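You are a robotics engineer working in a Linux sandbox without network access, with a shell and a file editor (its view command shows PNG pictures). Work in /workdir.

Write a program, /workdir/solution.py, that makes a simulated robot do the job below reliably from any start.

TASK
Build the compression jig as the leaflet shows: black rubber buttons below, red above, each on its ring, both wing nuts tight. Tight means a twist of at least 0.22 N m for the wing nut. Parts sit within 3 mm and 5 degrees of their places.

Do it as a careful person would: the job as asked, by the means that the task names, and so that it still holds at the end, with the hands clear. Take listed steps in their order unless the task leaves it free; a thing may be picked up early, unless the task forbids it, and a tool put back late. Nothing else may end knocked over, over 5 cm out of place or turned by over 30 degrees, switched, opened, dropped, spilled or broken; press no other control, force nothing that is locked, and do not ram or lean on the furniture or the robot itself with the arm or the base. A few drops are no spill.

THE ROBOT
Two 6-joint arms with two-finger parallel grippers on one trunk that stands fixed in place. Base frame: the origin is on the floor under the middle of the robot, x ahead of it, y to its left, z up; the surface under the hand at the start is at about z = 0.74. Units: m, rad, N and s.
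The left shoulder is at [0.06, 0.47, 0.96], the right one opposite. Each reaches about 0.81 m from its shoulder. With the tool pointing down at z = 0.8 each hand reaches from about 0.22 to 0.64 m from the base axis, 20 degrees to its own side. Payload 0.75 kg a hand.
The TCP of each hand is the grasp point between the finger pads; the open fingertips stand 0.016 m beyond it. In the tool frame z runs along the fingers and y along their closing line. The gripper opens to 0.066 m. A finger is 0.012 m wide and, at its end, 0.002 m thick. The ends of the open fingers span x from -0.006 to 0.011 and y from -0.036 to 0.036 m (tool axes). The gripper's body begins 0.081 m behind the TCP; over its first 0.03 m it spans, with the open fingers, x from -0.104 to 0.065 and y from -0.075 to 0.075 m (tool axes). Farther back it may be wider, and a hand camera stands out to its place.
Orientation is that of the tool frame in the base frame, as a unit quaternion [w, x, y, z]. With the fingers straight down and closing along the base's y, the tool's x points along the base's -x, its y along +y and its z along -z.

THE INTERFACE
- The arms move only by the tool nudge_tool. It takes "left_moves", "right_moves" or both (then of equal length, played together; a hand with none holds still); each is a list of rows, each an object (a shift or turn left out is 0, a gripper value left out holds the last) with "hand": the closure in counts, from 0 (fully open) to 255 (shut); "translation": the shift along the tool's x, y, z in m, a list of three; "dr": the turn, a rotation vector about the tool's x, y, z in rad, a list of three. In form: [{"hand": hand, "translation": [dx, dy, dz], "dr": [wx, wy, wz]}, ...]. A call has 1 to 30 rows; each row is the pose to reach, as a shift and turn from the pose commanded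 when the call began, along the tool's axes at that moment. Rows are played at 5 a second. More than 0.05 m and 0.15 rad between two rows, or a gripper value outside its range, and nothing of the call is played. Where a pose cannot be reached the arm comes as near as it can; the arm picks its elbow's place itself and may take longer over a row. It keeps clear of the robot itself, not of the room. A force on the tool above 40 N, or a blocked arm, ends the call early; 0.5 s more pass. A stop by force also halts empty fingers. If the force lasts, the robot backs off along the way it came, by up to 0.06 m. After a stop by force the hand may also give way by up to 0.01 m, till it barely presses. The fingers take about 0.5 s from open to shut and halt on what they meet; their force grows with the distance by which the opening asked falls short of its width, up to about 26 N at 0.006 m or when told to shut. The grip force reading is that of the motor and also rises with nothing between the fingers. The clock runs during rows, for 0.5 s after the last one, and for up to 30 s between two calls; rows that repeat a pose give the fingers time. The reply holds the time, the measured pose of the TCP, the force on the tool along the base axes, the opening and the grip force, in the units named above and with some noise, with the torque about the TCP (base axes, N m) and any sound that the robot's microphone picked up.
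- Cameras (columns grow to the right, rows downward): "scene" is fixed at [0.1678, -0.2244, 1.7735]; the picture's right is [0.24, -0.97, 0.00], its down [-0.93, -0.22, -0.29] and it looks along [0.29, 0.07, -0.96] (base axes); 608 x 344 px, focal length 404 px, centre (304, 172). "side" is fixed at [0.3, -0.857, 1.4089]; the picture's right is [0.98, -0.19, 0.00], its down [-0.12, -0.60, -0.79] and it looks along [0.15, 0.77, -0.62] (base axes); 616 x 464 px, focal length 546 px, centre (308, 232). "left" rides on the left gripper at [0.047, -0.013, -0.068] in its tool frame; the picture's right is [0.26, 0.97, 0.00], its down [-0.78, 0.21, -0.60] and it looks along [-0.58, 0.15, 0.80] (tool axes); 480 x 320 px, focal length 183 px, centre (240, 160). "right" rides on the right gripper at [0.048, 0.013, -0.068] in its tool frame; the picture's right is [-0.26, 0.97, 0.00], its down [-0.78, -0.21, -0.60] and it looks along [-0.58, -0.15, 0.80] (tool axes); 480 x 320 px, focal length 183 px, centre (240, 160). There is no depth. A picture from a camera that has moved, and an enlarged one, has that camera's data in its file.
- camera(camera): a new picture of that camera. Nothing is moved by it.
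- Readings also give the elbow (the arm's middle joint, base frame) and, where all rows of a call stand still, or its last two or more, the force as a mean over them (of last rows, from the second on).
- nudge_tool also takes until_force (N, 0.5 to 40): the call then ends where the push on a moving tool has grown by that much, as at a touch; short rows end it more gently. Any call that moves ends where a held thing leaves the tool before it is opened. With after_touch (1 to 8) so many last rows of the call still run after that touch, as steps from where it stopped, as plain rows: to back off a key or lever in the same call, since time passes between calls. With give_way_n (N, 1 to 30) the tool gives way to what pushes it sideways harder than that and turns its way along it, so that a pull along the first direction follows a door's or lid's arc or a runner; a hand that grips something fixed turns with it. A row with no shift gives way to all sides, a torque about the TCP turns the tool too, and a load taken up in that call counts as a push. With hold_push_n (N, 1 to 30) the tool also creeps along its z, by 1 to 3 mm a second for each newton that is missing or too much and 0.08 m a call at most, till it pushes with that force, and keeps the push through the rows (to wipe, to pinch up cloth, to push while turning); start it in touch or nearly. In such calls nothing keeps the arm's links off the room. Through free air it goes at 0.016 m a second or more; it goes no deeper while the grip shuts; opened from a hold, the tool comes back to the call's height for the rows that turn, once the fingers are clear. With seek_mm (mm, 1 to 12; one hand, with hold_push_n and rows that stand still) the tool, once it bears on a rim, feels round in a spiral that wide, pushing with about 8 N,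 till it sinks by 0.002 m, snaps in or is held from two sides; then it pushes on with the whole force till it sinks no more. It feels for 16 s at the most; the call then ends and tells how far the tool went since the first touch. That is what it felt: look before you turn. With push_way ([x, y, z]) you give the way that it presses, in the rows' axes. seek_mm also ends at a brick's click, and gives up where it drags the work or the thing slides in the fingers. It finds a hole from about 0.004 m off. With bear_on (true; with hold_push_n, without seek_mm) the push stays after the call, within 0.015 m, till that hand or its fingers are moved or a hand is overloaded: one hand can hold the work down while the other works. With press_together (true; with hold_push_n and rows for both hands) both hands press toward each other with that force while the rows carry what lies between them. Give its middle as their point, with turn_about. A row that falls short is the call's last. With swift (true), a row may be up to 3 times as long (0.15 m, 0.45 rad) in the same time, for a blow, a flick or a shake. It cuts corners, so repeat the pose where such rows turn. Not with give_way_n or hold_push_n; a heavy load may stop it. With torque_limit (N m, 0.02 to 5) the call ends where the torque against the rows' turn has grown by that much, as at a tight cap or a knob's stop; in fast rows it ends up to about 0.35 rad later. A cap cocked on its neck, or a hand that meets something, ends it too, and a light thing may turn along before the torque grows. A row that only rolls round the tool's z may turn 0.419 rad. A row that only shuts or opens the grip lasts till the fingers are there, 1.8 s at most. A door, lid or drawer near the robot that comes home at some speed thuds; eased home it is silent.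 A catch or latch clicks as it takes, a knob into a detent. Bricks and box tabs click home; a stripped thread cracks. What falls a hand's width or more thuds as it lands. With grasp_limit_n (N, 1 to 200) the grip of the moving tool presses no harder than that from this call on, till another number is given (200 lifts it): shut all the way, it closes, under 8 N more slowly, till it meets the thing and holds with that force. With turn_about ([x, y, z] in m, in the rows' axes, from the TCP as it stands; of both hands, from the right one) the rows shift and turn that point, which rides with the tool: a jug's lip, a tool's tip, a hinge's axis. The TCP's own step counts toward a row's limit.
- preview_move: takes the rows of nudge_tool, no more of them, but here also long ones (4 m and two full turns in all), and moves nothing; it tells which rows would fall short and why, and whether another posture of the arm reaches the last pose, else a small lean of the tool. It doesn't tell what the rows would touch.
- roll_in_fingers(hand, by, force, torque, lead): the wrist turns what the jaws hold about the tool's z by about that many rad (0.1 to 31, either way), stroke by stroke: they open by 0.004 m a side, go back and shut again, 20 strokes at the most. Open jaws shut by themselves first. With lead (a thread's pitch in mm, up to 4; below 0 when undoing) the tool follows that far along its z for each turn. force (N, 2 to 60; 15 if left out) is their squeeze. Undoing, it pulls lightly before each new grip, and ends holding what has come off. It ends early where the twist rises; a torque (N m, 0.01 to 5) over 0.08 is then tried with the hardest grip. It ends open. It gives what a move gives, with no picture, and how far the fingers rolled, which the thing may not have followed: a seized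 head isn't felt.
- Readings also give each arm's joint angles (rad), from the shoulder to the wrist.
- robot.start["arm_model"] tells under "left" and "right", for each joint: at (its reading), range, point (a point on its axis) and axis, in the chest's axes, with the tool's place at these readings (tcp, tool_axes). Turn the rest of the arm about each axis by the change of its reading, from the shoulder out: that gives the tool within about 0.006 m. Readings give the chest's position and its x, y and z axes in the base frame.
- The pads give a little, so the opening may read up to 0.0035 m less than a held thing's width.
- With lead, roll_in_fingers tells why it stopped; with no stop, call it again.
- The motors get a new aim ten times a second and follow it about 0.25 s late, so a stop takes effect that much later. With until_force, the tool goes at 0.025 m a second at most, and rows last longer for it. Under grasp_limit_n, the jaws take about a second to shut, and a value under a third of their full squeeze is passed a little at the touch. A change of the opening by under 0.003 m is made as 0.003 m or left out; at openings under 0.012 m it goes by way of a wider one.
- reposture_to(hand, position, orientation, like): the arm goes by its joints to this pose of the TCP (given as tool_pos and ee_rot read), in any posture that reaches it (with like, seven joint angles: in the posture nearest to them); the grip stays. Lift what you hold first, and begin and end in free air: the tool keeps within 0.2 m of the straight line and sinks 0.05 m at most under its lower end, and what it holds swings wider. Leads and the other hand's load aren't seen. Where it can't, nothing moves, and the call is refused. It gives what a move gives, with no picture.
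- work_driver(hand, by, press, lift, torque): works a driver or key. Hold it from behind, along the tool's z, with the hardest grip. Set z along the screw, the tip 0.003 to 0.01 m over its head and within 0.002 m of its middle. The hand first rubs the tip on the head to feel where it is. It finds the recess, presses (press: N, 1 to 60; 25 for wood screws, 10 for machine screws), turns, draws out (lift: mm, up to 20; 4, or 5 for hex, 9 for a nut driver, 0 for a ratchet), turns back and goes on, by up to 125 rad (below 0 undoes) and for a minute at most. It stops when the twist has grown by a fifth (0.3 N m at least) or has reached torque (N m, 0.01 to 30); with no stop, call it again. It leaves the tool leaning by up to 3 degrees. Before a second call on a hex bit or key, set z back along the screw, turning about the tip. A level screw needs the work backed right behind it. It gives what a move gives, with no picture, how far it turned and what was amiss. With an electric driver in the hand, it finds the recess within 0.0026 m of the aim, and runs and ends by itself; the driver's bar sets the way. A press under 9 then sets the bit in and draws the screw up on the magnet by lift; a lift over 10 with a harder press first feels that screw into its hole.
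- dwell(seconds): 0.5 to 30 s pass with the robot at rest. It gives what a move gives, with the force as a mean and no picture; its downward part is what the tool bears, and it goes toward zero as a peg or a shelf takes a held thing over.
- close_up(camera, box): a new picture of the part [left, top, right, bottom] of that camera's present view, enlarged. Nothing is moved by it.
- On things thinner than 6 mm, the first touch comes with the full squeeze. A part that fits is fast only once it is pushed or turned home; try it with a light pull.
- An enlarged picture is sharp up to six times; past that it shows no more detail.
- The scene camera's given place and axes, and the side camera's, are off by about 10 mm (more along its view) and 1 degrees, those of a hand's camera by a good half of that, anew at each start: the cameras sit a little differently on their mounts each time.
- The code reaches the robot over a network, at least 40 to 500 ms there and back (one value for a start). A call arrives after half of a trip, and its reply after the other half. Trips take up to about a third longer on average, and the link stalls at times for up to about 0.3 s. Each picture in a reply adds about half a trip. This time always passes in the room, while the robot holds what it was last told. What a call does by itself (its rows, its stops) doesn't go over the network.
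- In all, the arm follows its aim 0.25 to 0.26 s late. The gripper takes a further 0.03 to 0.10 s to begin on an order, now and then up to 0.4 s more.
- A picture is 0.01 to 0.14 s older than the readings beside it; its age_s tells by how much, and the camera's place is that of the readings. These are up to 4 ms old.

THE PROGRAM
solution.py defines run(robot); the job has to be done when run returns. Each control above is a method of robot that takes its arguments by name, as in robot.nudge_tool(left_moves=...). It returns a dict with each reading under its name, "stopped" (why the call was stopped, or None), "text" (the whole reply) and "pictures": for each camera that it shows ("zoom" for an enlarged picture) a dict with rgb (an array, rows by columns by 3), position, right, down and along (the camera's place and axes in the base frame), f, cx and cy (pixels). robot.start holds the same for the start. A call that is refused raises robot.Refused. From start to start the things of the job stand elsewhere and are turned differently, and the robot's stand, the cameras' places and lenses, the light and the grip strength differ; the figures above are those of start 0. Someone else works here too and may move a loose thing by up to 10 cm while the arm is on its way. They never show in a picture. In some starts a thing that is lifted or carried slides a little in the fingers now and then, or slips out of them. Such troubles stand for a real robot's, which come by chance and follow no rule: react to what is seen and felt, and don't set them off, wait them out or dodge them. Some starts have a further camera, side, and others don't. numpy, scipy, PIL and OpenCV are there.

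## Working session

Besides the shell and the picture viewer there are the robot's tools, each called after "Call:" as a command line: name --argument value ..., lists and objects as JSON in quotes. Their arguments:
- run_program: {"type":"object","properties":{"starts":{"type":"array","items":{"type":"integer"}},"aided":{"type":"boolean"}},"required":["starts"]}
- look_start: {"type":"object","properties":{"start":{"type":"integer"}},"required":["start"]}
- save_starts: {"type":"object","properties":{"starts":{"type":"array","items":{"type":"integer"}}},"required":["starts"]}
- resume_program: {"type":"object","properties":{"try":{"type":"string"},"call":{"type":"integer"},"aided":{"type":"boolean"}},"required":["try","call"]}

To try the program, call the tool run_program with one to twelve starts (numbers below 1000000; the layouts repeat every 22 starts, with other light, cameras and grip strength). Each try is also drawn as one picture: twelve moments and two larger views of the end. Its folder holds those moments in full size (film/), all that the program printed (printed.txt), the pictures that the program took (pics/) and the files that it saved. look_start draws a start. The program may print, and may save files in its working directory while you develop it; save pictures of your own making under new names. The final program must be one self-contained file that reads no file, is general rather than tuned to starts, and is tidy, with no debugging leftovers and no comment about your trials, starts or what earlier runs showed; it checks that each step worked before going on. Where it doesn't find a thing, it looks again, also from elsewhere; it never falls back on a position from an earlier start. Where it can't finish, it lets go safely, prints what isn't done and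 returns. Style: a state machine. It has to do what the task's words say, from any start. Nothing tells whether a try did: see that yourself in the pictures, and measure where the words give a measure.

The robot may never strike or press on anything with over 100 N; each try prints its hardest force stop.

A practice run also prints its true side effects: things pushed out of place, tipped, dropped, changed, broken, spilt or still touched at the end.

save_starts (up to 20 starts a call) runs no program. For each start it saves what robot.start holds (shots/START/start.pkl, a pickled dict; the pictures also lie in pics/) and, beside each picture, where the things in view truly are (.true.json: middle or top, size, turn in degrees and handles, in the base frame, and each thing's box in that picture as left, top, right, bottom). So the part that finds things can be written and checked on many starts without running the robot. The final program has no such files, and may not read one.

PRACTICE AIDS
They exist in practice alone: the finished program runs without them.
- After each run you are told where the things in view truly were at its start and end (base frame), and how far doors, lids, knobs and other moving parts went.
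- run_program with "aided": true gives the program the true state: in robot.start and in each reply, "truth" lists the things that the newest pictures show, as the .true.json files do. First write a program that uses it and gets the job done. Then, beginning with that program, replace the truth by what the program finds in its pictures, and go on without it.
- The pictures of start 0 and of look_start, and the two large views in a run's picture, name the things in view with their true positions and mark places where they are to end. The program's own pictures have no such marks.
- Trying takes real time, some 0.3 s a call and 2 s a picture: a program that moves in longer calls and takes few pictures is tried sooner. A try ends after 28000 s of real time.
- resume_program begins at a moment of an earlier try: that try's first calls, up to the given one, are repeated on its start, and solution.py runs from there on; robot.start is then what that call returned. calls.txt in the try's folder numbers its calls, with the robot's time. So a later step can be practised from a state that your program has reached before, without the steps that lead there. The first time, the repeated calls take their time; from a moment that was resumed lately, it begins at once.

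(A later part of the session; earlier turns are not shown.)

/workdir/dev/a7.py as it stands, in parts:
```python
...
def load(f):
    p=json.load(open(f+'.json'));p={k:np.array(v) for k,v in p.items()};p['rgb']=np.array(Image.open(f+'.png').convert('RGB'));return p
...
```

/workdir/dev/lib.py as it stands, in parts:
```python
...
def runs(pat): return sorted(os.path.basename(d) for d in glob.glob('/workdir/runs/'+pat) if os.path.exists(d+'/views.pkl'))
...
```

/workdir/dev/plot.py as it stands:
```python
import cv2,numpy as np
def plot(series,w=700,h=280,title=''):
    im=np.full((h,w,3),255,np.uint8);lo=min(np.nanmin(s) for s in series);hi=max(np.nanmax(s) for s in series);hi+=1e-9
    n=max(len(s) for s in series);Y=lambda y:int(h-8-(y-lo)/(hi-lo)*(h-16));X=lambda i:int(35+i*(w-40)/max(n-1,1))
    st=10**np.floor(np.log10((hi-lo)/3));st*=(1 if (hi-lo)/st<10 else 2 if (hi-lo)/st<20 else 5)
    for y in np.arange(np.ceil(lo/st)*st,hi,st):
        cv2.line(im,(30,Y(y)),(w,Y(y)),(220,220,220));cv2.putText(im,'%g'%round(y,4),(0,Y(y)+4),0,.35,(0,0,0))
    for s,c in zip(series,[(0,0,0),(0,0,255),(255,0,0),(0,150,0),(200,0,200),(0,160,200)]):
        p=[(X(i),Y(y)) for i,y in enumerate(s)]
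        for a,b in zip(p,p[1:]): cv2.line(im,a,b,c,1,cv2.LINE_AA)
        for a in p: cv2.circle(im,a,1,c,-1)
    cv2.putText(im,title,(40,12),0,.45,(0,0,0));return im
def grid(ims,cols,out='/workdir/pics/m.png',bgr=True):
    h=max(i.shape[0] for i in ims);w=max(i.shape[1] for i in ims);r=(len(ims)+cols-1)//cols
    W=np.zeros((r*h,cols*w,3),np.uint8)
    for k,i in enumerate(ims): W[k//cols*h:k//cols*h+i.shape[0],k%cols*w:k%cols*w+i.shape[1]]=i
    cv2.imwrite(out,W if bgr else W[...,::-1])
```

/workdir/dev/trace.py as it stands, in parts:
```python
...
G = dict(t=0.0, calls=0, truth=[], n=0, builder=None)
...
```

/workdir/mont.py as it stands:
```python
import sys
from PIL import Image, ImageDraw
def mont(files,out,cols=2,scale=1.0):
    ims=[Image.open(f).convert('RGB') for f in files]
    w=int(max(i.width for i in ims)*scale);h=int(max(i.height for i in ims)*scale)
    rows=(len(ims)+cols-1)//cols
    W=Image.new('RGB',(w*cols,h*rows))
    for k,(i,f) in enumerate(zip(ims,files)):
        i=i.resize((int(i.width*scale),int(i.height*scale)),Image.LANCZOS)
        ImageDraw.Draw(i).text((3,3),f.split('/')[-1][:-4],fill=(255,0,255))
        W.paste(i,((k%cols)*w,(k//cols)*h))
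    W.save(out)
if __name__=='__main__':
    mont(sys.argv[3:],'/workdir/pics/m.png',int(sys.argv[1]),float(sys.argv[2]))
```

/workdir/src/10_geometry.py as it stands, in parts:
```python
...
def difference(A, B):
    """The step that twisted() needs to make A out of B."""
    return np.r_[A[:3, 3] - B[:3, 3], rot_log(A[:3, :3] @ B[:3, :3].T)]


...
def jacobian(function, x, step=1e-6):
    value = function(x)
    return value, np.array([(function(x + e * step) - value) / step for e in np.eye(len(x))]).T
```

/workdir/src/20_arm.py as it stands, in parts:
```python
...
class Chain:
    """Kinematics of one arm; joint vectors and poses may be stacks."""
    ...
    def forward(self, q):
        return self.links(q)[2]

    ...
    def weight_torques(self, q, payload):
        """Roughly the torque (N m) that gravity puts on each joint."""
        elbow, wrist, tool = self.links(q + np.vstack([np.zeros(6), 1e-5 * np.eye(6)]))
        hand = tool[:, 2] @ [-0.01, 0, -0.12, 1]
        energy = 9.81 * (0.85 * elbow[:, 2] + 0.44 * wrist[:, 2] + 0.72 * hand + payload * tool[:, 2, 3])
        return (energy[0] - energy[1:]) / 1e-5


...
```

```bash
cd /workdir; cat > dev/m1.py <<'E'
exec(open('/workdir/dev/lib.py').read())
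np.set_printoptions(precision=0,suppress=True,linewidth=220,formatter={'float':lambda x:'%4.0f'%x})
run,a,b=sys.argv[1],int(sys.argv[2]),int(sys.argv[3])
for m in pickle.load(open(f'/workdir/runs/{run}/moves.pkl','rb')):
    if a<=m['call']<=b:
        c=Chain(m['side']); T=c.forward(m['read']); G=c.forward(m['goal'])
        print(m['call'],'F' if m['k'].get('free',True) else 'c','want',(m['goal']-m['start'])*1e3,'err',(m['read']-m['goal'])*1e3,'band',m['slack'][:,2]*1e3,'rel',(m['aim']-m['goal'])*1e3,'xyz',(T[:3,3]-G[:3,3])*1e3)
E
python dev/m1.py 021_start5 281 345
```

```text
282 F want [   0  -61  -11  -13   69   23] err [   1    8    1    1    1    1] band [   4   14    8    4    6    4] rel [  -2  -33  -15    4    0    1] xyz [  -2    0   -5]
285 F want [ 535  -60  -94 -523  161 -3912] err [   0    1    1   -4    6    9] band [   4   15    8    4    6    4] rel [  -2  -36  -16   -5   -0    1] xyz [   0    2   -1]
288 F want [  40  254 -451   17  192  -22] err [   3  -11   -4    1   11   -3] band [   4   15    8    4    6    5] rel [  -2  -42  -17   -2   -4   -5] xyz [  -1   -1    8]
289 F want [  -2   15   16   -1  -27    7] err [  -2   -6    3    1   -3   -1] band [   4   16    8    3    5    5] rel [  -3  -36  -15   -2  -10   -3] xyz [   1   -0    3]
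291 F want [   0    7    0    3   -2   -2] err [   0   -0    2    5   -5   -3] band [   4   16    8    3    5    5] rel [  -3  -33  -16   -2   -9   -3] xyz [  -1   -1   -0]
292 F want [   0    0    0   -6    4    4] err [  -0    1   -2   -3   -8    2] band [   4   16    8    3    5    5] rel [  -3  -33  -16   -4   -7   -3] xyz [   2   -1    1]
293 F want [   0    0    0    5    9   -3] err [   0   -0    0    4   -9   -6] band [   4   16    8    3    5    5] rel [  -3  -33  -16   -3   -7   -3] xyz [  -0   -2    0]
294 F want [   0    0    0   -4    9    7] err [  -0    0   -4    3   -5   -6] band [   4   16    8    3    5    4] rel [  -3  -33  -16   -4   -7   -2] xyz [   0   -2    1]
295 F want [   0    0    0   -3   10    5] err [  -0    0    1    2   -9   -5] band [   4   16    8    3    5    4] rel [  -3  -33  -16   -4   -6   -2] xyz [   0   -2   -0]
296 F want [   0    0    0   -1    8    5] err [  -0    2  -15    1    3   -4] band [   4   16    8    3    5    4] rel [  -3  -33  -16   -4   -6   -2] xyz [   1   -2    4]
297 c want [   0   24    0   -0   -2    3] err [   0  -10    1   -1   -6   -1] band [   4   16    8    3    5    4] rel [  -3  -33  -16   -4   -6   -2] xyz [   1   -2    6]
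299 F want [  -0  -14    7    1   13   -1] err [  -0    4   14    3  -12   -4] band [   4   16    8    3    5    4] rel [  -3  -33  -16   -4   -7   -2] xyz [  -1    1   -7]
301 F want [   0   -8    0   -3   -2    7] err [  -0    8    0    0   -9   -2] band [   4   16    7    3    5    4] rel [  -3  -34  -20   -4   -4   -2] xyz [   0   -1   -4]
302 F want [   0   -8    0    0    9    2] err [   0    7   -0   -1  -10   -3] band [   4   16    7    3    5    4] rel [  -3  -34  -20   -4   -2   -1] xyz [   0   -1   -4]
303 F want [   0   -7    0    0   10    3] err [  -1    6    0    3   -6   -1] band [   4   16    7    3    5    4] rel [  -3  -34  -20   -4   -2   -1] xyz [  -0   -0   -4]
304 F want [   0   -6    0   -1    5    0] err [   0    6    1   -1    1   -0] band [   4   17    7    3    5    4] rel [  -3  -36  -20   -4   -1   -1] xyz [  -0    1   -4]
305 F want [   0   -6    0    0   -2    1] err [  -1    4    1    2   -8    3] band [   4   17    7    3    5    4] rel [  -3  -36  -20   -4   -1   -1] xyz [   0   -1   -2]
306 F want [   0   -4    0   -0    7   -3] err [   0    3   -0    3   -3    1] band [   4   17    7    3    4    4] rel [  -3  -37  -20   -4    0   -1] xyz [  -1   -1   -2]
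307 c want [   0   14    0   -4   -7    2] err [   1   -1  -17   -2    7   -1] band [   4   17    7    3    5    4] rel [  -3  -37  -19   -4    1   -1] xyz [   1   -2    6]
309 F want [  -1   -9   -2   -2   19   -5] err [   1    4   -0   -0   -4   -1] band [   4   17    7    3    5    4] rel [  -3  -37  -20   -4    1   -1] xyz [  -0   -1   -2]
311 F want [   0    0    0   -2    3    3] err [  -0   -1    1    2    5   -2] band [   4   17    7    3    5    4] rel [  -3  -38  -20   -4    2   -1] xyz [  -1    1    0]
312 F want [   0    0    0   -1   -5    2] err [  -0   -0   -4   -1    0   -2] band [   4   17    7    3    5    4] rel [  -3  -38  -20   -4    1   -1] xyz [   1   -1    2]
313 F want [   0    3    0    2    3    1] err [  -0   -4  -11    6   12   -1] band [   4   17    7    3    5    4] rel [  -3  -38  -20   -4    1   -1] xyz [  -1   -1    5]
314 F want [   0    9    0   -5   -4   -2] err [   0   -1  -11   -1   12   -3] band [   4   17    7    3    4    4] rel [  -3  -38  -20   -4   -1   -1] xyz [   0   -0    4]
315 F want [   0    7    0    1   -3    1] err [  -1    2  -11    9    9   -6] band [   4   17    7    3    4    4] rel [  -3  -38  -19   -4   -1   -1] xyz [  -1   -1    2]
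316 F want [   0    3    0   -6    1    2] err [   0    5  -12   -1    5   -1] band [   4   17    7    3    4    4] rel [  -3  -38  -19   -4   -1   -1] xyz [   1   -1    1]
317 c want [   0   18    0    1   -6    2] err [  -0   -5  -10    4    3   -0] band [   4   17    7    3    4    5] rel [  -3  -40  -19   -4   -1   -1] xyz [   1   -2    6]
319 F want [   1  -44   67    2  -31    8] err [  -1    7   -9    3    1   -3] band [   4   17    7    3    4    5] rel [  -3  -39  -20   -3   -1   -1] xyz [   1   -1   -1]
321 F want [   0    0    0    0    5   -1] err [  -1   -2    2   -0    5    1] band [   4   17    8    2    4    5] rel [  -3  -41  -17   -4   -2   -0] xyz [  -0    1    0]
322 F want [   0    0    0    3   -6   -2] err [  -0   -0   -0    1   -1   -1] band [   4   17    8    2    4    5] rel [  -3  -41  -17   -4   -3   -0] xyz [  -0   -0    0]
323 c want [   0   19    0   -2  -11    4] err [   0   -8   -4   -1   -1    2] band [   4   17    8    2    4    5] rel [  -3  -41  -17   -4   -2   -0] xyz [   1   -2    6]
325 F want [  -1   -2  -15   -1   21   -7] err [  -0    0  -11   -2    1   -2] band [   4   17    8    2    4    5] rel [  -3  -41  -17   -4   -3   -0] xyz [   1   -2    3]
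327 F want [   0    9    0    3    6   -1] err [  -0   -1  -10    3   10    0] band [   4   17    7    2    4    5] rel [  -3  -41  -14   -4   -3    0] xyz [  -0   -0    4]
328 F want [   0    6    0   -3   -2   -2] err [  -0   -2    0    1   -4   -3] band [   4   17    7    2    3    5] rel [  -3  -41  -14   -5   -5    0] xyz [   0   -1    1]
329 F want [   0    0    0   -0    5    3] err [  -0   -0   -2    1    5   -2] band [   4   17    7    2    3    5] rel [  -3  -41  -14   -5   -4    0] xyz [  -0    0    1]
330 F want [   0    3    0    0   -4    2] err [   0    4   -5    2    1    1] band [   4   17    7    2    3    5] rel [  -3  -41  -14   -5   -5    0] xyz [  -0   -1   -1]
331 F want [   0    0    0   -3    3   -1] err [  -0   -1    1    3   -3    1] band [   4   17    7    2    3    5] rel [  -3  -42  -14   -5   -5    0] xyz [  -0   -1    0]
332 F want [   0    0    0   -2    3   -1] err [  -0   -0    0    1    1    1] band [   4   17    7    2    3    5] rel [  -3  -42  -14   -5   -5    0] xyz [  -0    0    0]
333 c want [   0   16    0   -1  -11    1] err [  -0  -14    0   -1    1    3] band [   4   17    7    2    3    5] rel [  -3  -42  -14   -5   -5    0] xyz [   1   -1    8]
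335 F want [  -2  -36   58    0  -25    1] err [  -3    4   -2   -0   -5    0] band [   4   17    7    2    3    5] rel [  -3  -41  -14   -5   -5    0] xyz [   2    0   -2]
337 F want [   0    0    0    9    4   -5] err [   0   -0    1   -4    4    4] band [   4   17    7    2    3    5] rel [  -3  -42  -14   -5   -4    0] xyz [   0    1    0]
338 F want [   0    0    0    3   -5   -4] err [  -0   -0   -0    2    3   -2] band [   4   17    7    2    3    5] rel [  -3  -42  -14   -4   -5    0] xyz [  -0    0    0]
339 F want [   0    0    0   -1   -3    1] err [  -0   -0    4    3   -1    1] band [   4   17    7    2    3    4] rel [  -3  -42  -14   -4   -6    1] xyz [  -1    0   -1]
340 F want [   0    0    0   -3   -3    0] err [  -0   -1    0    0   -3    0] band [   4   17    7    2    3    4] rel [  -3  -42  -14   -4   -5    1] xyz [   0   -0    0]
341 F want [   0    0    0    1    3   -1] err [  -0    1   -0   -1   -4   -0] band [   4   17    7    2    3    4] rel [  -3  -42  -14   -4   -5    1] xyz [   1   -1   -0]
342 F want [   0    0    0    1    4    0] err [   0   -1    2   -0    0    3] band [   4   17    7    2    3    4] rel [  -3  -42  -14   -4   -5    1] xyz [  -0    0    0]
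343 c want [   0   15    0   -0  -11   -1] err [  -0    0   -4   -1   -1   -2] band [   4   17    7    2    3    4] rel [  -3  -42  -14   -4   -5    1] xyz [   1   -1    1]
345 c want [   3   56   47  -14  -99   31] err [   2  -19   -2   -4    4   -4] band [   4   17    7    2    3    4] rel [  -3  -43  -13   -4   -5    1] xyz [   1   -3   12]
```

```bash
cd /workdir; cat > dev/m2.py <<'E'
exec(open('/workdir/dev/lib.py').read())
np.set_printoptions(precision=1,suppress=True,linewidth=220)
M=[m for r in runs('021*') for m in pickle.load(open(f'/workdir/runs/{r}/moves.pkl','rb')) if m['k'].get('free',True) and m['known']]
for pl in (0,.5):
    S=[m for m in M if m['payload']==pl]; W=np.array([m['goal']-m['start'] for m in S])*1e3; E=np.array([m['read']-m['goal'] for m in S])*1e3
    print('payload',pl,len(S))
    for name,lo,hi in (('zero',-1,.1),('tiny',.1,5),('small',5,20),('mid',20,100),('large',100,1e9)):
        out=[]
        for j in range(6):
            k=(abs(W[:,j])>lo)&(abs(W[:,j])<=hi); e=E[k,j]*(np.sign(W[k,j]) if lo>0 else 1)
            out.append('%3d %5.1f±%4.1f'%(k.sum(),e.mean(),e.std()) if k.any() else ' '*14)
        print('%6s'%name,' | '.join(out))
E
python dev/m2.py; sed -n '/^29[1-9] /p;/^30[0-7] /p' runs/021_start5/full.txt | cut -c1-170; sed -n '293,300p' runs/021_start5/calls.txt | cut -c1-200
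```

```text
payload 0 961
  zero 413  -0.0± 0.4 | 179  -0.2± 0.4 | 265   0.3± 4.5 |  47  -0.5± 1.6 |   4   4.2± 3.6 |  22   0.2± 1.1
  tiny 148  -0.3± 1.5 |  73  -0.4± 3.7 |  43   2.2± 4.7 | 483   0.3± 2.5 | 160  -0.7± 4.2 | 369   0.9± 2.9
 small  48  -0.6± 2.3 |  80  -0.8± 4.4 | 172   1.5± 5.8 | 164  -0.2± 3.8 | 156  -0.7± 5.0 | 154   0.0± 4.3
   mid 108  -0.2± 2.2 | 293   0.7± 4.3 | 133  -0.2± 6.1 | 115   0.1± 3.4 | 298  -0.2± 4.9 | 133   0.1± 4.2
 large 244   0.3± 3.4 | 336  -0.3± 5.2 | 348  -0.8± 6.8 | 152   0.2± 3.3 | 343   0.2± 5.1 | 283  -1.0± 4.6
payload 0.5 221
  zero 162   0.0± 0.3 |  79  -0.3± 0.5 | 153   0.4± 6.7 |   7   0.1± 1.1 |   1   1.6± 0.0 |   2  -0.0± 0.1
  tiny  29  -0.5± 1.2 |  47  -0.9± 5.0 |   3   1.8± 3.8 | 158  -0.5± 2.2 | 100  -1.1± 5.6 | 167  -0.1± 2.2
 small  10  -0.7± 1.6 |  53  -2.8± 5.1 |  24   1.4± 8.2 |  39  -1.0± 2.7 |  76  -3.0± 6.6 |  27  -1.1± 2.6
   mid   5  -0.1± 2.5 |  23  -7.7± 5.6 |  23  -1.1± 8.7 |  10  -0.2± 2.7 |  28   0.8± 6.1 |   9   0.7± 5.1
 large  15   0.5± 3.0 |  19  -5.7± 6.5 |  18  -3.7±11.2 |   7   0.7± 2.6 |  16  -0.7± 9.2 |  16  -2.4± 4.3
291 537.8 l 4 p [366.6, -58.7, 848.2] F [-5.3, 10.8, -5.5] T [-0.17, 0.02, 0.1] w 49.7 q [1.114, 0.983, 0.0, 0.709, -0.22, 1.307, -1.925] 
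292 539.6 l 4 p [369.0, -58.9, 848.8] F [3.0, -5.8, -3.3] T [0.13, 0.14, -0.02] w 49.7 q [1.114, 0.983, 0.0, 0.707, -0.23, 1.304, -1.92] 
293 541.3 l 4 p [367.4, -59.3, 848.5] F [4.8, -9.2, -3.7] T [0.09, 0.16, 0.1] w 49.7 q [1.114, 0.983, 0.0, 0.707, -0.222, 1.304, -1.929] 
294 543.0 l 4 p [367.7, -59.5, 849.7] F [4.5, -11.3, -1.7] T [0.06, 0.16, 0.04] w 49.7 q [1.114, 0.983, 0.0, 0.703, -0.222, 1.307, -1.929] 
295 544.8 l 4 p [367.8, -59.0, 849.4] F [4.0, -9.4, -3.5] T [0.08, 0.19, 0.01] w 49.7 q [1.114, 0.983, 0.0, 0.703, -0.223, 1.307, -1.929] 
296 546.7 l 4 p [368.4, -59.7, 852.9] F [3.5, -8.3, -3.1] T [0.08, 0.12, -0.02] w 49.7 q [1.114, 0.984, 0.0, 0.688, -0.223, 1.319, -1.929] 
297 549.8 l 11 p [368.3, -59.8, 844.9] F [-6.8, 12.5, -3.0] T [-0.16, -0.13, 0.01] w 49.7 q [1.114, 0.998, 0.0, 0.689, -0.223, 1.311, -1.925] 
299 552.4 l 5 p [366.3, -56.5, 843.8] F [-4.3, 9.5, -8.9] T [-0.22, -0.02, -0.06] w 49.7 q [1.114, 0.988, 0.0, 0.71, -0.22, 1.312, -1.93] 
301 554.8 l 4 p [367.7, -58.2, 844.2] F [11.1, -21.0, -6.2] T [0.12, 0.08, -0.01] w 49.7 q [1.114, 0.988, 0.0, 0.71, -0.223, 1.3, -1.925] 
302 556.5 l 4 p [367.8, -58.2, 844.5] F [8.5, -17.6, -5.6] T [0.07, 0.16, -0.04] w 49.7 q [1.114, 0.988, 0.0, 0.71, -0.223, 1.3, -1.925] 
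303 558.3 l 4 p [367.3, -57.8, 845.0] F [4.8, -9.5, -6.4] T [0.07, 0.2, 0.04] w 49.7 q [1.112, 0.986, 0.0, 0.71, -0.222, 1.304, -1.923] 
304 560.2 l 4 p [367.0, -56.4, 844.8] F [-1.3, 3.0, -6.8] T [-0.04, 0.08, -0.03] w 49.7 q [1.112, 0.986, 0.0, 0.712, -0.223, 1.311, -1.923] 
305 562.0 l 4 p [367.7, -58.4, 846.3] F [6.6, -14.7, -6.8] T [-0.17, 0.02, 0.03] w 49.7 q [1.112, 0.983, 0.0, 0.712, -0.22, 1.3, -1.92] 
306 563.7 l 4 p [366.8, -57.9, 846.6] F [4.8, -10.9, -5.3] T [0.08, 0.0, 0.02] w 49.7 q [1.112, 0.983, 0.0, 0.712, -0.218, 1.304, -1.923] 
307 566.2 l 8 p [368.8, -59.9, 844.9] F [2.8, -6.4, -1.4] T [-0.09, -0.07, 0.07] w 49.7 q [1.114, 0.995, 0.0, 0.695, -0.223, 1.304, -1.922] 
293 541.3 s nudge_tool
294 543.0 s nudge_tool
295 544.8 s nudge_tool
296 546.7 s nudge_tool
297 549.8 s nudge_tool
298 550.2 s close_up
299 552.4 s nudge_tool
300 552.8 s close_up
```

```bash
cd /workdir; cat > dev/m3.py <<'E'
exec(open('/workdir/dev/lib.py').read())
import re
np.set_printoptions(precision=1,suppress=True,linewidth=220)
def load(r):
    F={}
    for l in open(f'/workdir/runs/{r}/full.txt'):
        v=[np.array(eval(x)) for x in re.findall(r'\[[^\]]*\]',l)[:4]]; F[int(l.split()[0])]=v
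    M=[m for m in pickle.load(open(f'/workdir/runs/{r}/moves.pkl','rb')) if m['call'] in F]
    for m in M:
        c=Chain(m['side']); T=c.forward(m['read']); _,J=jacobian(lambda q:difference(c.forward(q),T),m['read'])
        m['tau']=J.T@np.r_[F[m['call']][1],F[m['call']][2]]; m['g']=c.weight_torques(m['read'],m['payload']); m['g0']=c.weight_torques(m['read'],0); m['run']=r
    return M
if __name__=='__main__':
  for r in runs('021*')[:2]:
    A=load(r)
    for side in ('left','right'):
        M=[m for m in A if m['side']==side and m['known'] and m['k'].get('free',True)]
        for j in range(6):
            y=np.array([m['tau'][j] for m in M]); X=np.array([[m['read'][j]-m['aim'][j],1,m['g0'][j],m['g'][j]-m['g0'][j]] for m in M])
            c=np.linalg.lstsq(X,y,rcond=None)[0]; res=y-X@c
            print(r,side,j,len(M),'k %.0f c %.2f g %.2f pl %.2f'%tuple(c),'res %.2f Nm = %.1f mrad; tau sd %.2f'%(res.std(),res.std()/abs(c[0])*1e3,y.std()))
E
python dev/m3.py
```

```text
021_start0 left 0 140 k 38 c 0.04 g 0.00 pl 0.00 res 0.45 Nm = 11.9 mrad; tau sd 0.46
021_start0 left 1 140 k -27 c -1.00 g 0.30 pl 0.99 res 1.62 Nm = 59.0 mrad; tau sd 2.17
021_start0 left 2 140 k -36 c -1.74 g 0.89 pl 0.80 res 2.95 Nm = 81.6 mrad; tau sd 3.02
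021_start0 left 3 140 k 8 c 0.01 g 0.06 pl 0.88 res 0.14 Nm = 17.8 mrad; tau sd 0.18
021_start0 left 4 140 k 187 c 0.62 g -2.57 pl -9.02 res 2.11 Nm = 11.3 mrad; tau sd 2.56
021_start0 left 5 140 k 7 c 0.01 g -0.69 pl -35026383.78 res 0.06 Nm = 7.8 mrad; tau sd 0.06
021_start0 right 0 173 k 45 c -0.03 g 0.00 pl 0.00 res 0.42 Nm = 9.3 mrad; tau sd 0.43
021_start0 right 1 173 k -41 c -0.41 g 0.23 pl 0.00 res 1.01 Nm = 24.9 mrad; tau sd 1.03
021_start0 right 2 173 k 56 c -1.52 g 0.31 pl 0.00 res 2.01 Nm = 35.7 mrad; tau sd 2.04
021_start0 right 3 173 k 17 c -0.01 g -0.28 pl 0.00 res 0.14 Nm = 7.9 mrad; tau sd 0.14
021_start0 right 4 173 k 128 c -0.24 g 1.83 pl 0.00 res 1.25 Nm = 9.7 mrad; tau sd 1.43
021_start0 right 5 173 k 6 c -0.00 g 1.08 pl 0.00 res 0.06 Nm = 9.7 mrad; tau sd 0.07
021_start1 left 0 115 k 26 c 0.02 g 0.00 pl 0.00 res 0.42 Nm = 16.5 mrad; tau sd 0.42
021_start1 left 1 115 k 38 c -0.68 g 0.05 pl 0.79 res 0.86 Nm = 22.7 mrad; tau sd 1.08
021_start1 left 2 115 k 46 c -2.78 g 0.68 pl 0.68 res 1.62 Nm = 35.3 mrad; tau sd 1.68
021_start1 left 3 115 k 7 c 0.01 g 0.14 pl 1.41 res 0.11 Nm = 17.3 mrad; tau sd 0.12
021_start1 left 4 115 k 176 c -0.13 g -1.38 pl -1.45 res 0.83 Nm = 4.7 mrad; tau sd 1.11
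021_start1 left 5 115 k 3 c -0.01 g -2.44 pl 0.00 res 0.06 Nm = 19.1 mrad; tau sd 0.07
021_start1 right 0 119 k 69 c -0.00 g 0.00 pl 0.00 res 0.39 Nm = 5.7 mrad; tau sd 0.40
021_start1 right 1 119 k -77 c 0.14 g 0.25 pl 0.00 res 0.97 Nm = 12.6 mrad; tau sd 0.99
021_start1 right 2 119 k 171 c 0.41 g -0.63 pl 0.00 res 1.89 Nm = 11.1 mrad; tau sd 2.00
021_start1 right 3 119 k 7 c -0.01 g 0.01 pl 0.00 res 0.13 Nm = 17.2 mrad; tau sd 0.13
021_start1 right 4 119 k 247 c -0.19 g 1.11 pl 0.00 res 1.02 Nm = 4.1 mrad; tau sd 1.43
021_start1 right 5 119 k 8 c 0.02 g -1.40 pl 0.00 res 0.06 Nm = 7.2 mrad; tau sd 0.06
```

```bash
cd /workdir; cat > dev/m4.py <<'E'
import sys; __name__='x'; exec(open('/workdir/dev/m3.py').read())
rows=[]
for r in runs('021*'):
    for m in load(r):
        w=(m['goal']-m['start'])*1e3
        if m['known'] and m['k'].get('free',True) and abs(w[2])<.1:
            rows.append((m['payload'],m['start'][2],(m['start']-m['aim0'])[2]*1e3,(m['read']-m['start'])[2]*1e3,(m['read']-m['aim'])[2]*1e3,w[1],w[4],m['g'][2],m['call']))
R=np.array(rows)
for pl in (0,.5):
    S=R[R[:,0]==pl]
    for lo,hi in ((0,.8),(.8,1.),(1,1.3),(1.3,3)):
        k=(S[:,1]>lo)&(S[:,1]<=hi)
        if k.sum()>3: print(pl,lo,hi,k.sum(),'move sd %.1f'%S[k,3].std(),'share>2: %.2f'%(abs(S[k,3])>2).mean(),'lag before %.1f±%.1f after %.1f±%.1f'%(S[k,2].mean(),S[k,2].std(),S[k,4].mean(),S[k,4].std()),'corr(move,lag) %.2f'%np.corrcoef(S[k,3],S[k,2])[0,1],'w1 %.2f w4 %.2f'%(np.corrcoef(S[k,3],S[k,5])[0,1],np.corrcoef(S[k,3],S[k,6])[0,1]))
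print(np.round(R[R[:,0]==0][:40,1:],1))
E
python dev/m4.py
```

```text
0 0 0.8 69 move sd 7.6 share>2: 0.51 lag before 12.1±9.2 after 12.0±8.4 corr(move,lag) 0.35 w1 -0.16 w4 -0.19
0 0.8 1.0 112 move sd 2.6 share>2: 0.28 lag before 11.6±4.6 after 11.3±4.1 corr(move,lag) 0.02 w1 0.02 w4 0.09
0 1 1.3 23 move sd 3.5 share>2: 0.30 lag before 9.8±3.8 after 9.7±3.4 corr(move,lag) -0.04 w1 -0.13 w4 -0.03
0 1.3 3 61 move sd 1.1 share>2: 0.05 lag before 9.0±3.9 after 8.7±3.0 corr(move,lag) -0.40 w1 0.08 w4 0.04
0.5 0 0.8 113 move sd 7.7 share>2: 0.49 lag before 22.5±9.3 after 21.5±9.7 corr(move,lag) 0.41 w1 -0.26 w4 0.04
0.5 0.8 1.0 40 move sd 2.5 share>2: 0.35 lag before 26.6±4.8 after 26.4±5.2 corr(move,lag) -0.23 w1 0.30 w4 -0.09
[[  0.8   4.5  -2.8  -0.9   0.  -10.    3.4  71. ]
 [  1.6   9.1   1.    9.5  -3.9  -2.5   3.2  95. ]
 [  1.6   9.5  -0.3   8.2   3.6  -0.3   3.1  96. ]
 [  1.6   8.2  -0.2   8.3   0.   -8.3   3.1  97. ]
 [  1.6   8.3   0.    8.5   0.   -4.2   3.1  98. ]
 [  1.6   8.5  -0.4   8.1   0.   -4.1   3.2  99. ]
 [  1.6   8.1   0.    8.5   0.    1.5   3.2 100. ]
 [  1.8   7.8   0.3   4.8   0.  -12.9   2.7 114. ]
 [  1.8   4.8  -0.1   4.4   0.    7.4   2.7 115. ]
 [  0.8  23.   -2.2  13.4   3.6  -4.9   3.6 129. ]
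 [  0.8  13.4  -1.5  14.2  -7.5  -3.7   3.6 130. ]
 [  0.8  14.2   4.4  20.1  -7.1   6.1   3.6 131. ]
 [  0.8  20.1  -0.5  15.1  -8.8  -1.5   3.6 132. ]
 [  0.8  15.1   0.2  15.8  -8.2  -1.7   3.6 133. ]
 [  0.8  15.8 -10.6   5.1  -7.2  -0.5   3.6 134. ]
 [  1.7  14.2  -0.2  11.2   0.   -6.8   2.7 147. ]
 [  1.7  11.2  -1.4  10.    0.    4.5   2.7 148. ]
 [  1.3   8.3  -0.1   9.6   0.    5.    3.  166. ]
 [  1.3   9.6  -0.3   9.4   0.   -4.3   3.1 167. ]
 [  1.7  15.2   0.    9.3   0.  -13.    2.8 180. ]
 [  0.9  14.4  -2.4  11.    0.    4.8   3.2 194. ]
 [  0.6   7.8   8.8  12.2   0.   -7.7   3.4 208. ]
 [  0.7  12.2  -5.   -1.6   0.  -11.2   3.4 209. ]
 [  1.   13.2   3.1  11.5  -5.5   5.9   3.3 236. ]
 [  1.   10.2   3.    8.    0.   -6.    3.3 249. ]
 [  1.1   8.7  -8.1   9.7   0.    7.8   3.2 264. ]
 [  1.1   9.7 -13.1   4.7   0.    5.3   3.3 265. ]
 [  1.1   9.2  -0.9  13.3   0.    7.8   3.2 267. ]
 [  1.   17.7   0.5  15.2   7.5  -2.4   3.4 396. ]
 [  1.   15.2  -0.2  14.5   0.   -6.3   3.4 397. ]
 [  1.   14.5  -3.3  11.4   0.   -8.    3.4 398. ]
 [  1.   11.4  -0.   14.7   2.6  -1.6   3.4 399. ]
 [  1.7   9.4  -0.6  17.1   0.    1.8   2.7 411. ]
 [  1.7  17.1  -2.   15.7   0.    7.3   2.7 412. ]
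 [  0.8  11.4 -16.   -2.4   8.1  -9.6   3.6 425. ]
 [  0.8  -2.4 -10.2   3.5   5.    0.    3.6 426. ]
 [  0.8   3.5  -1.9  11.7   0.    3.6   3.6 427. ]
 [  0.8  11.7 -15.2  -1.6   0.    2.3   3.6 428. ]
 [  0.7  -1.6   2.2  15.8   9.3   8.7   3.6 429. ]
 [  0.7  15.8  -3.8   9.8   5.8  -4.3   3.6 430. ]]
```

```bash
cd /workdir; for s in 5 0 1 4; do awk '/held (black|red)/{h=$0} /INSPECT/{if(h!=""){print h; f=1; h=""}} /seated (black|red)/{l=$0} /CHOOSE|RECOVER/{if(f){print "      ",l}; f=0}' runs/021_start$s/trace.txt | sed 's/^ *[0-9]* #//; s/w27.[0-9]//; s/trust//' | paste - - | sed 's/  */ /g; s/seated//; s/held//' | cut -c1-175; done; grep -A3 -B25 "does not go onto" runs/021_start4/trace.txt | tail -34 | sed 's/held plate trust.* pitch/p/; s/w49.[0-9]//' | cut -c1-110
```

```text
142  black 0.88 H[ 3.1 -0. 10.2] pitch1 err[-8. -1.6 -1.2] tilt2/3 inbase[-36.1 0.9 0.9]	147  black 0.91 off[-2.1 -1. -0.6] err[-9.6 -3.6 -0.3] tilt1/0
166  black 0.88 H[ 3.6 -0.1 10.2] pitch3 err[-8.4 -1. -1.1] tilt1/2 inbase[-36. -0.1 1. ]	171  black 0.88 off[-0. 0.3 0.2] err[-8.6 -0.4 0.8] tilt1/0
191  black 0.90 H[ 4.2 -0. 11.8] pitch0 err[-8.7 -0.5 -1.3] tilt0/1 inbase[0.1 0.8 0.2]	197  black 0.80 off[-0.6 0.5 0.1] err[-8.4 -0.9 0.7] tilt0/0
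217  black 0.73 H[ 4.9 -0. 11.5] pitch-29 err[-8.1 -0.4 -0.4] tilt1/1 inbase[35.8 0.5 0. ]	224  black 0.86 off[-0.6 2.5 0. ] err[-9. -0.2 0.5] tilt1/0
240  black 0.83 H[4.1 0.7 9. ] pitch17 err[-9.6 -0.6 0.5] tilt0/19 inbase[36.2 0. 5.7]	247  black 0.59 off[-0.8 1.9 -0.1] err[-7.9 -1.2 -0.1] tilt1/0
267  black 0.91 H[ 3.4 0. 10.4] pitch1 err[-8.8 -0.8 -1.6] tilt1/2 inbase[36. -0.4 0.1]	274  black 0.89 off[-0.3 -0.1 -0.1] err[-9.3 -0.6 -0.2] tilt0/0
463  red 0.87 H[ 3.6 0. 10.6] pitch0 err[-8.2 -0.6 -0.5] tilt1/1 inbase[-36.8 0.4 22.2]	468  red 0.91 off[-1. 0.5 -0.3] err[-8.1 -0. -0.4] tilt2/0
486  red 0.90 H[ 2.5 0. 10.4] pitch1 err[-7.6 -1. -1.4] tilt0/1 inbase[ 0.1 0.2 20.4]	492  red 0.81 off[-1. 0.2 0. ] err[-9.5 -0.7 -0.4] tilt0/0
514  red 0.77 H[ 2.9 -0. 11.6] pitch-30 err[-7.9 -0.7 0.1] tilt0/1 inbase[36.3 0.9 21. ]	521  red 0.94 off[-0.8 0.1 -0.3] err[-7.6 -1. -0.1] tilt0/0
61  red 0.81 H[3.8 0.2 9.6] pitch9 err[-7.4 -1.9 -0.5] tilt7/5	 
170  black 0.93 H[ 2.5 -0.1 9.7] pitch2 err[-5.7 0.6 -0.4] tilt0/1 inbase[-35.5 -0.1 -0.7]	175  black 0.88 off[ 0. -0.2 0.2] err[-6.2 0.2 1.3] tilt0/0
198  black 0.88 H[3.5 0.5 9.6] pitch14 err[-7.2 0.1 1.2] tilt3/13 inbase[0.1 0.4 3.1]	204  black 0.79 off[-0.9 0.3 -0. ] err[-6.3 -0.1 1.2] tilt0/0
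225  black 0.81 H[ 0.8 -0.2 10.8] pitch-23 err[-5.5 -0.6 0.2] tilt1/0 inbase[36.5 0.2 1.6]	232  black 0.90 off[ 2. 1.3 -0.5] err[-4. 0.5 0.3] tilt1/0
252  black 0.94 H[ 1.9 -0.1 9.9] pitch1 err[-6.1 -0.7 0.3] tilt0/1 inbase[36.1 0.2 1.4]	259  black 0.91 off[ 1.3 1.4 -1.2] err[-5.3 0.5 -0.2] tilt1/0
465  red 0.88 H[4.3 0.5 8.2] pitch20 err[-7.5 -0.5 2.7] tilt0/21 inbase[-35.8 -0.2 26.6]	469  red 0.63 off[-1.1 0.4 0.5] err[-6.1 -0.4 1.3] tilt2/0
490  red 0.93 H[ 4. -0.1 11.9] pitch0 err[-5.9 -1. 0.7] tilt0/1 inbase[ 0.1 -0.2 21.8]	496  red 0.86 off[-0.1 0.3 -0.3] err[-6.6 0. 0.6] tilt0/0
516  red 0.87 H[5.7 0.6 7.9] pitch20 err[-7.4 -0.3 3.2] tilt1/21 inbase[-36. -0. 27.2]	522  red 0.83 off[-1.3 0.4 -0.2] err[-5.4 -0.5 0.7] tilt1/0
568  red 0.93 H[ 2.5 -0.1 10.5] pitch2 err[-5.9 -0.9 0. ] tilt0/1 inbase[35.9 -0.8 22.7]	575  red 0.88 off[-1.5 -0.9 1.4] err[-7.4 -1.1 1.4] tilt1/0
62  black 0.83 H[ 3.5 0.1 10.3] pitch0 err[ 2.6 -1.9 -0.9] tilt5/6	 
190  black 0.91 H[2.5 0.1 9.4] pitch1 err[ 1.6 -1.5 -0.4] tilt18/19 inbase[-34.9 0.4 4.6]	195  black 0.90 off[1.7 0.3 0. ] err[ 2.4 -2.4 0.2] tilt2/0
265  black 0.85 H[4.1 0.1 9.1] pitch8 err[ 1.6 -1.1 -0.1] tilt1/2 inbase[ 0.3 -0.1 0.7]	271  black 0.91 off[-0.2 0.2 0.1] err[ 1.5 -1.5 0.5] tilt0/0
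298  black 0.79 H[4.8 0.5 8.7] pitch19 err[ 1.2 -2.1 0.1] tilt0/19 inbase[-36.1 0.1 4.5]	304  black 0.56 off[ 1.2 -0.9 -0. ] err[1. 1.7 0.3] tilt0/0
322  black 0.90 H[ 0.1 0.1 10.5] pitch-15 err[ 1.4 -1.3 -0.4] tilt1/1 inbase[36. -0. 1.4]	329  black 0.90 off[-0.2 0.3 0.1] err[ 1.8 -1.8 0.5] tilt0/0
489  red 0.90 H[ 4.4 0.1 10.3] pitch1 err[ 2. -1.9 0. ] tilt1/1 inbase[-35.6 0.3 21.4]	494  red 0.92 off[0.4 0.6 0.1] err[ 1.8 -1.9 0.1] tilt2/0
515  red 0.89 H[4.2 0.1 9.4] pitch1 err[ 1.5 -1.4 -0.2] tilt1/1 inbase[-0.2 -0.2 20.4]	521  red 0.91 off[ 0.4 -0.7 -0. ] err[ 1.2 -1.9 -0.1] tilt1/0
556  red 0.91 H[4.1 0.1 9.3] pitch3 err[ 1.4 -1.4 -0.1] tilt16/17 inbase[36.5 0.5 26. ]	563  red 0.40 [392.8 -25.7 790. ] err[ 0.8 -1.7 -1. ] tilt1/0
63  red 0.91 H[ 3.7 -0.1 10.4] pitch0 err[4.4 4.3 0.5] tilt0/1	 
208  black 0.85 H[ 2.8 -0.7 7.8] pitch-1 err[3.9 1. 2.1] tilt2/0 inbase[-37.2 1.3 3. ]	213  black 0.88 off[-0.9 1.7 0.9] err[4.1 1.8 1.7] tilt3/0
241  black 0.94 H[ 2.8 -0.2 9.2] pitch0 err[4.2 3.7 0.3] tilt1/1 inbase[0.5 0.2 0. ]	247  black 0.75 off[ 0.2 0.1 -0. ] err[4. 3.7 0.5] tilt0/0
340  black 0.83 H[ 5.1 -0.4 12.3] pitch-5 err[ 5.3 3.3 -1.8] tilt3/1 inbase[37.1 0.6 -1.3]	347  black 0.92 off[-0.6 0.2 0.2] err[3.8 3.4 0.8] tilt1/0
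555  red 0.89 H[ 4.4 -0.2 8.8] pitch1 err[ 3.6 3.1 -0.2] tilt0/0 inbase[-36. -0.4 21.6]	560  red 0.89 off[-0.1 0. 0.3] err[3.7 4.1 0.1] tilt0/0
579  red 0.92 H[ 2.6 -0.2 9. ] pitch1 err[ 4.1 3.4 -0.9] tilt1/2 inbase[-0.5 -0.5 21.2]	585  red 0.85 off[-0.8 -0.3 0.6] err[2.7 2.9 0.9] tilt5/0
605  red 0.82 H[ 2.2 -0.3 8.1] pitch0 err[4.4 4. 0.5] tilt3/2 inbase[35.8 -0.6 21.3]	612  red 0.93 off[-2. -0.9 1.3] err[3.7 4.2 2. ] tilt0/0
634  red 0.93 H[ 2.6 -0.2 9.2] pitch1 err[4. 4.1 0.1] tilt1/1 inbase[36.6 -0.2 22. ]	641  red 0.93 off[0.8 1.1 0.4] err[3.6 4.5 0.6] tilt0/0
 650 #432 !! SETBACK the plate does not go onto the stud
 650 #432 RECOVER
 652 #433 SURVEY
 663 #442    survey 10 [('nut', [631.0, 102.0, 760.0], 88), ('nut', [538.0, -171.0, 760.0], 87)] base [375.7 -
--
 970 #654    base base trust0.74 [376.9 -30.7 764.7] err[3.9 9.3] yaw-6.9
 974 #657    p-10  err[4.1 1.1 0.4] tilt0/1 inbase[-1.1  2.  71.7]
 983 #663    settled [ 0.6  0.4 -0.1 -0.2 -0.3  0. ]
 986 #665    p-13  err[4.6 0.7 0.7] tilt2/2 inbase[ 0.6  0.9 65. ]
 988 #667    p-13  err[3.7 0.6 1.5] tilt1/1 inbase[-1.1  0.4 66.8]
 994 #671    settled [ 0.4  0.2 -1.1  0.2 -0.3 -0.1]
 996 #673    p-14  err[4.6 1.1 1.5] tilt1/1 inbase[ 1.  -0.7 64.8]
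 998 #675    p-14  err[3.8 0.8 1. ] tilt1/1 inbase[-2.   0.4 68.3]
1000 #676    settled [-0.2  0.  -0.3  0.1  0.2 -0.2]
1002 #678    p-15  err[4.2 1.1 1.3] tilt0/0 inbase[-0.2 -1.  65.6]
1004 #680    p-15  err[4.2 1.4 1.6] tilt0/1 inbase[ 0.7 -0.4 70.9]
1010 #684    settled [-0.4  0.1 -0.2 -0.  -0.1 -0. ]
1012 #686    p-15  err[4.4 1.6 0.8] tilt0/1 inbase[ 2.  -1.  66.1]
1014 #688    p-15  err[4.3 1.4 1.3] tilt1/1 inbase[-1.2  3.2 71.6]
1021 #692    settled [-0.1  0.2  1.5 -0.1 -0.1 -0.1]
1023 #694    p-17  err[4.2 1.4 1.5] tilt1/1 inbase[ 0.4  0.5 64.8]
1025 #696    p-17  err[4.5 1.3 0.8] tilt0/0 inbase[ 0.9 -0.5 70.1]
1031 #700    settled [-0.2  0.   1.4 -0.1  0.6  0. ]
1034 #702    p-17  err[3.9 1.4 1. ] tilt0/0 inbase[ 0.5 -1.5 65.4]
1036 #704    p-17  err[4.5 1.  0.6] tilt0/0 inbase[-2.1 -0.5 70.9]
1045 #710    settled [-0.2  1.9  0.7  0.6  0.   0.1]
1047 #712    p-17  err[3.7 1.6 0.7] tilt0/1 inbase[-0.6 -1.6 66.1]
1049 #714    p-17  err[4.3 1.  1.3] tilt0/1 inbase[ 2.8 -0.3 71.7]
1058 #720    settled [ 0.1  0.2  2.5  0.1 -0.1 -0.1]
1061 #722    p-17  err[3.8 1.  1.2] tilt0/0 inbase[ 3.3 -0.2 66.5]
1061 #722 !! SETBACK the plate does not go onto the stud
1061 #722 RECOVER
1061 #722 STOPPED BY OPTS
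1061 #722 END cpu 47
```

```bash
cd /workdir/runs/021_start4; python ../../mont.py 3 0.85 s0654_base_base.jpg ../021_start5/s0540_base_base.jpg ../021_start0/s0588_base_base.jpg ../021_start0/s0275_base_base.jpg ../021_start5/s0287_base_base.jpg ../021_start1/s0343_base_base.jpg
```

```text
(no output)
```

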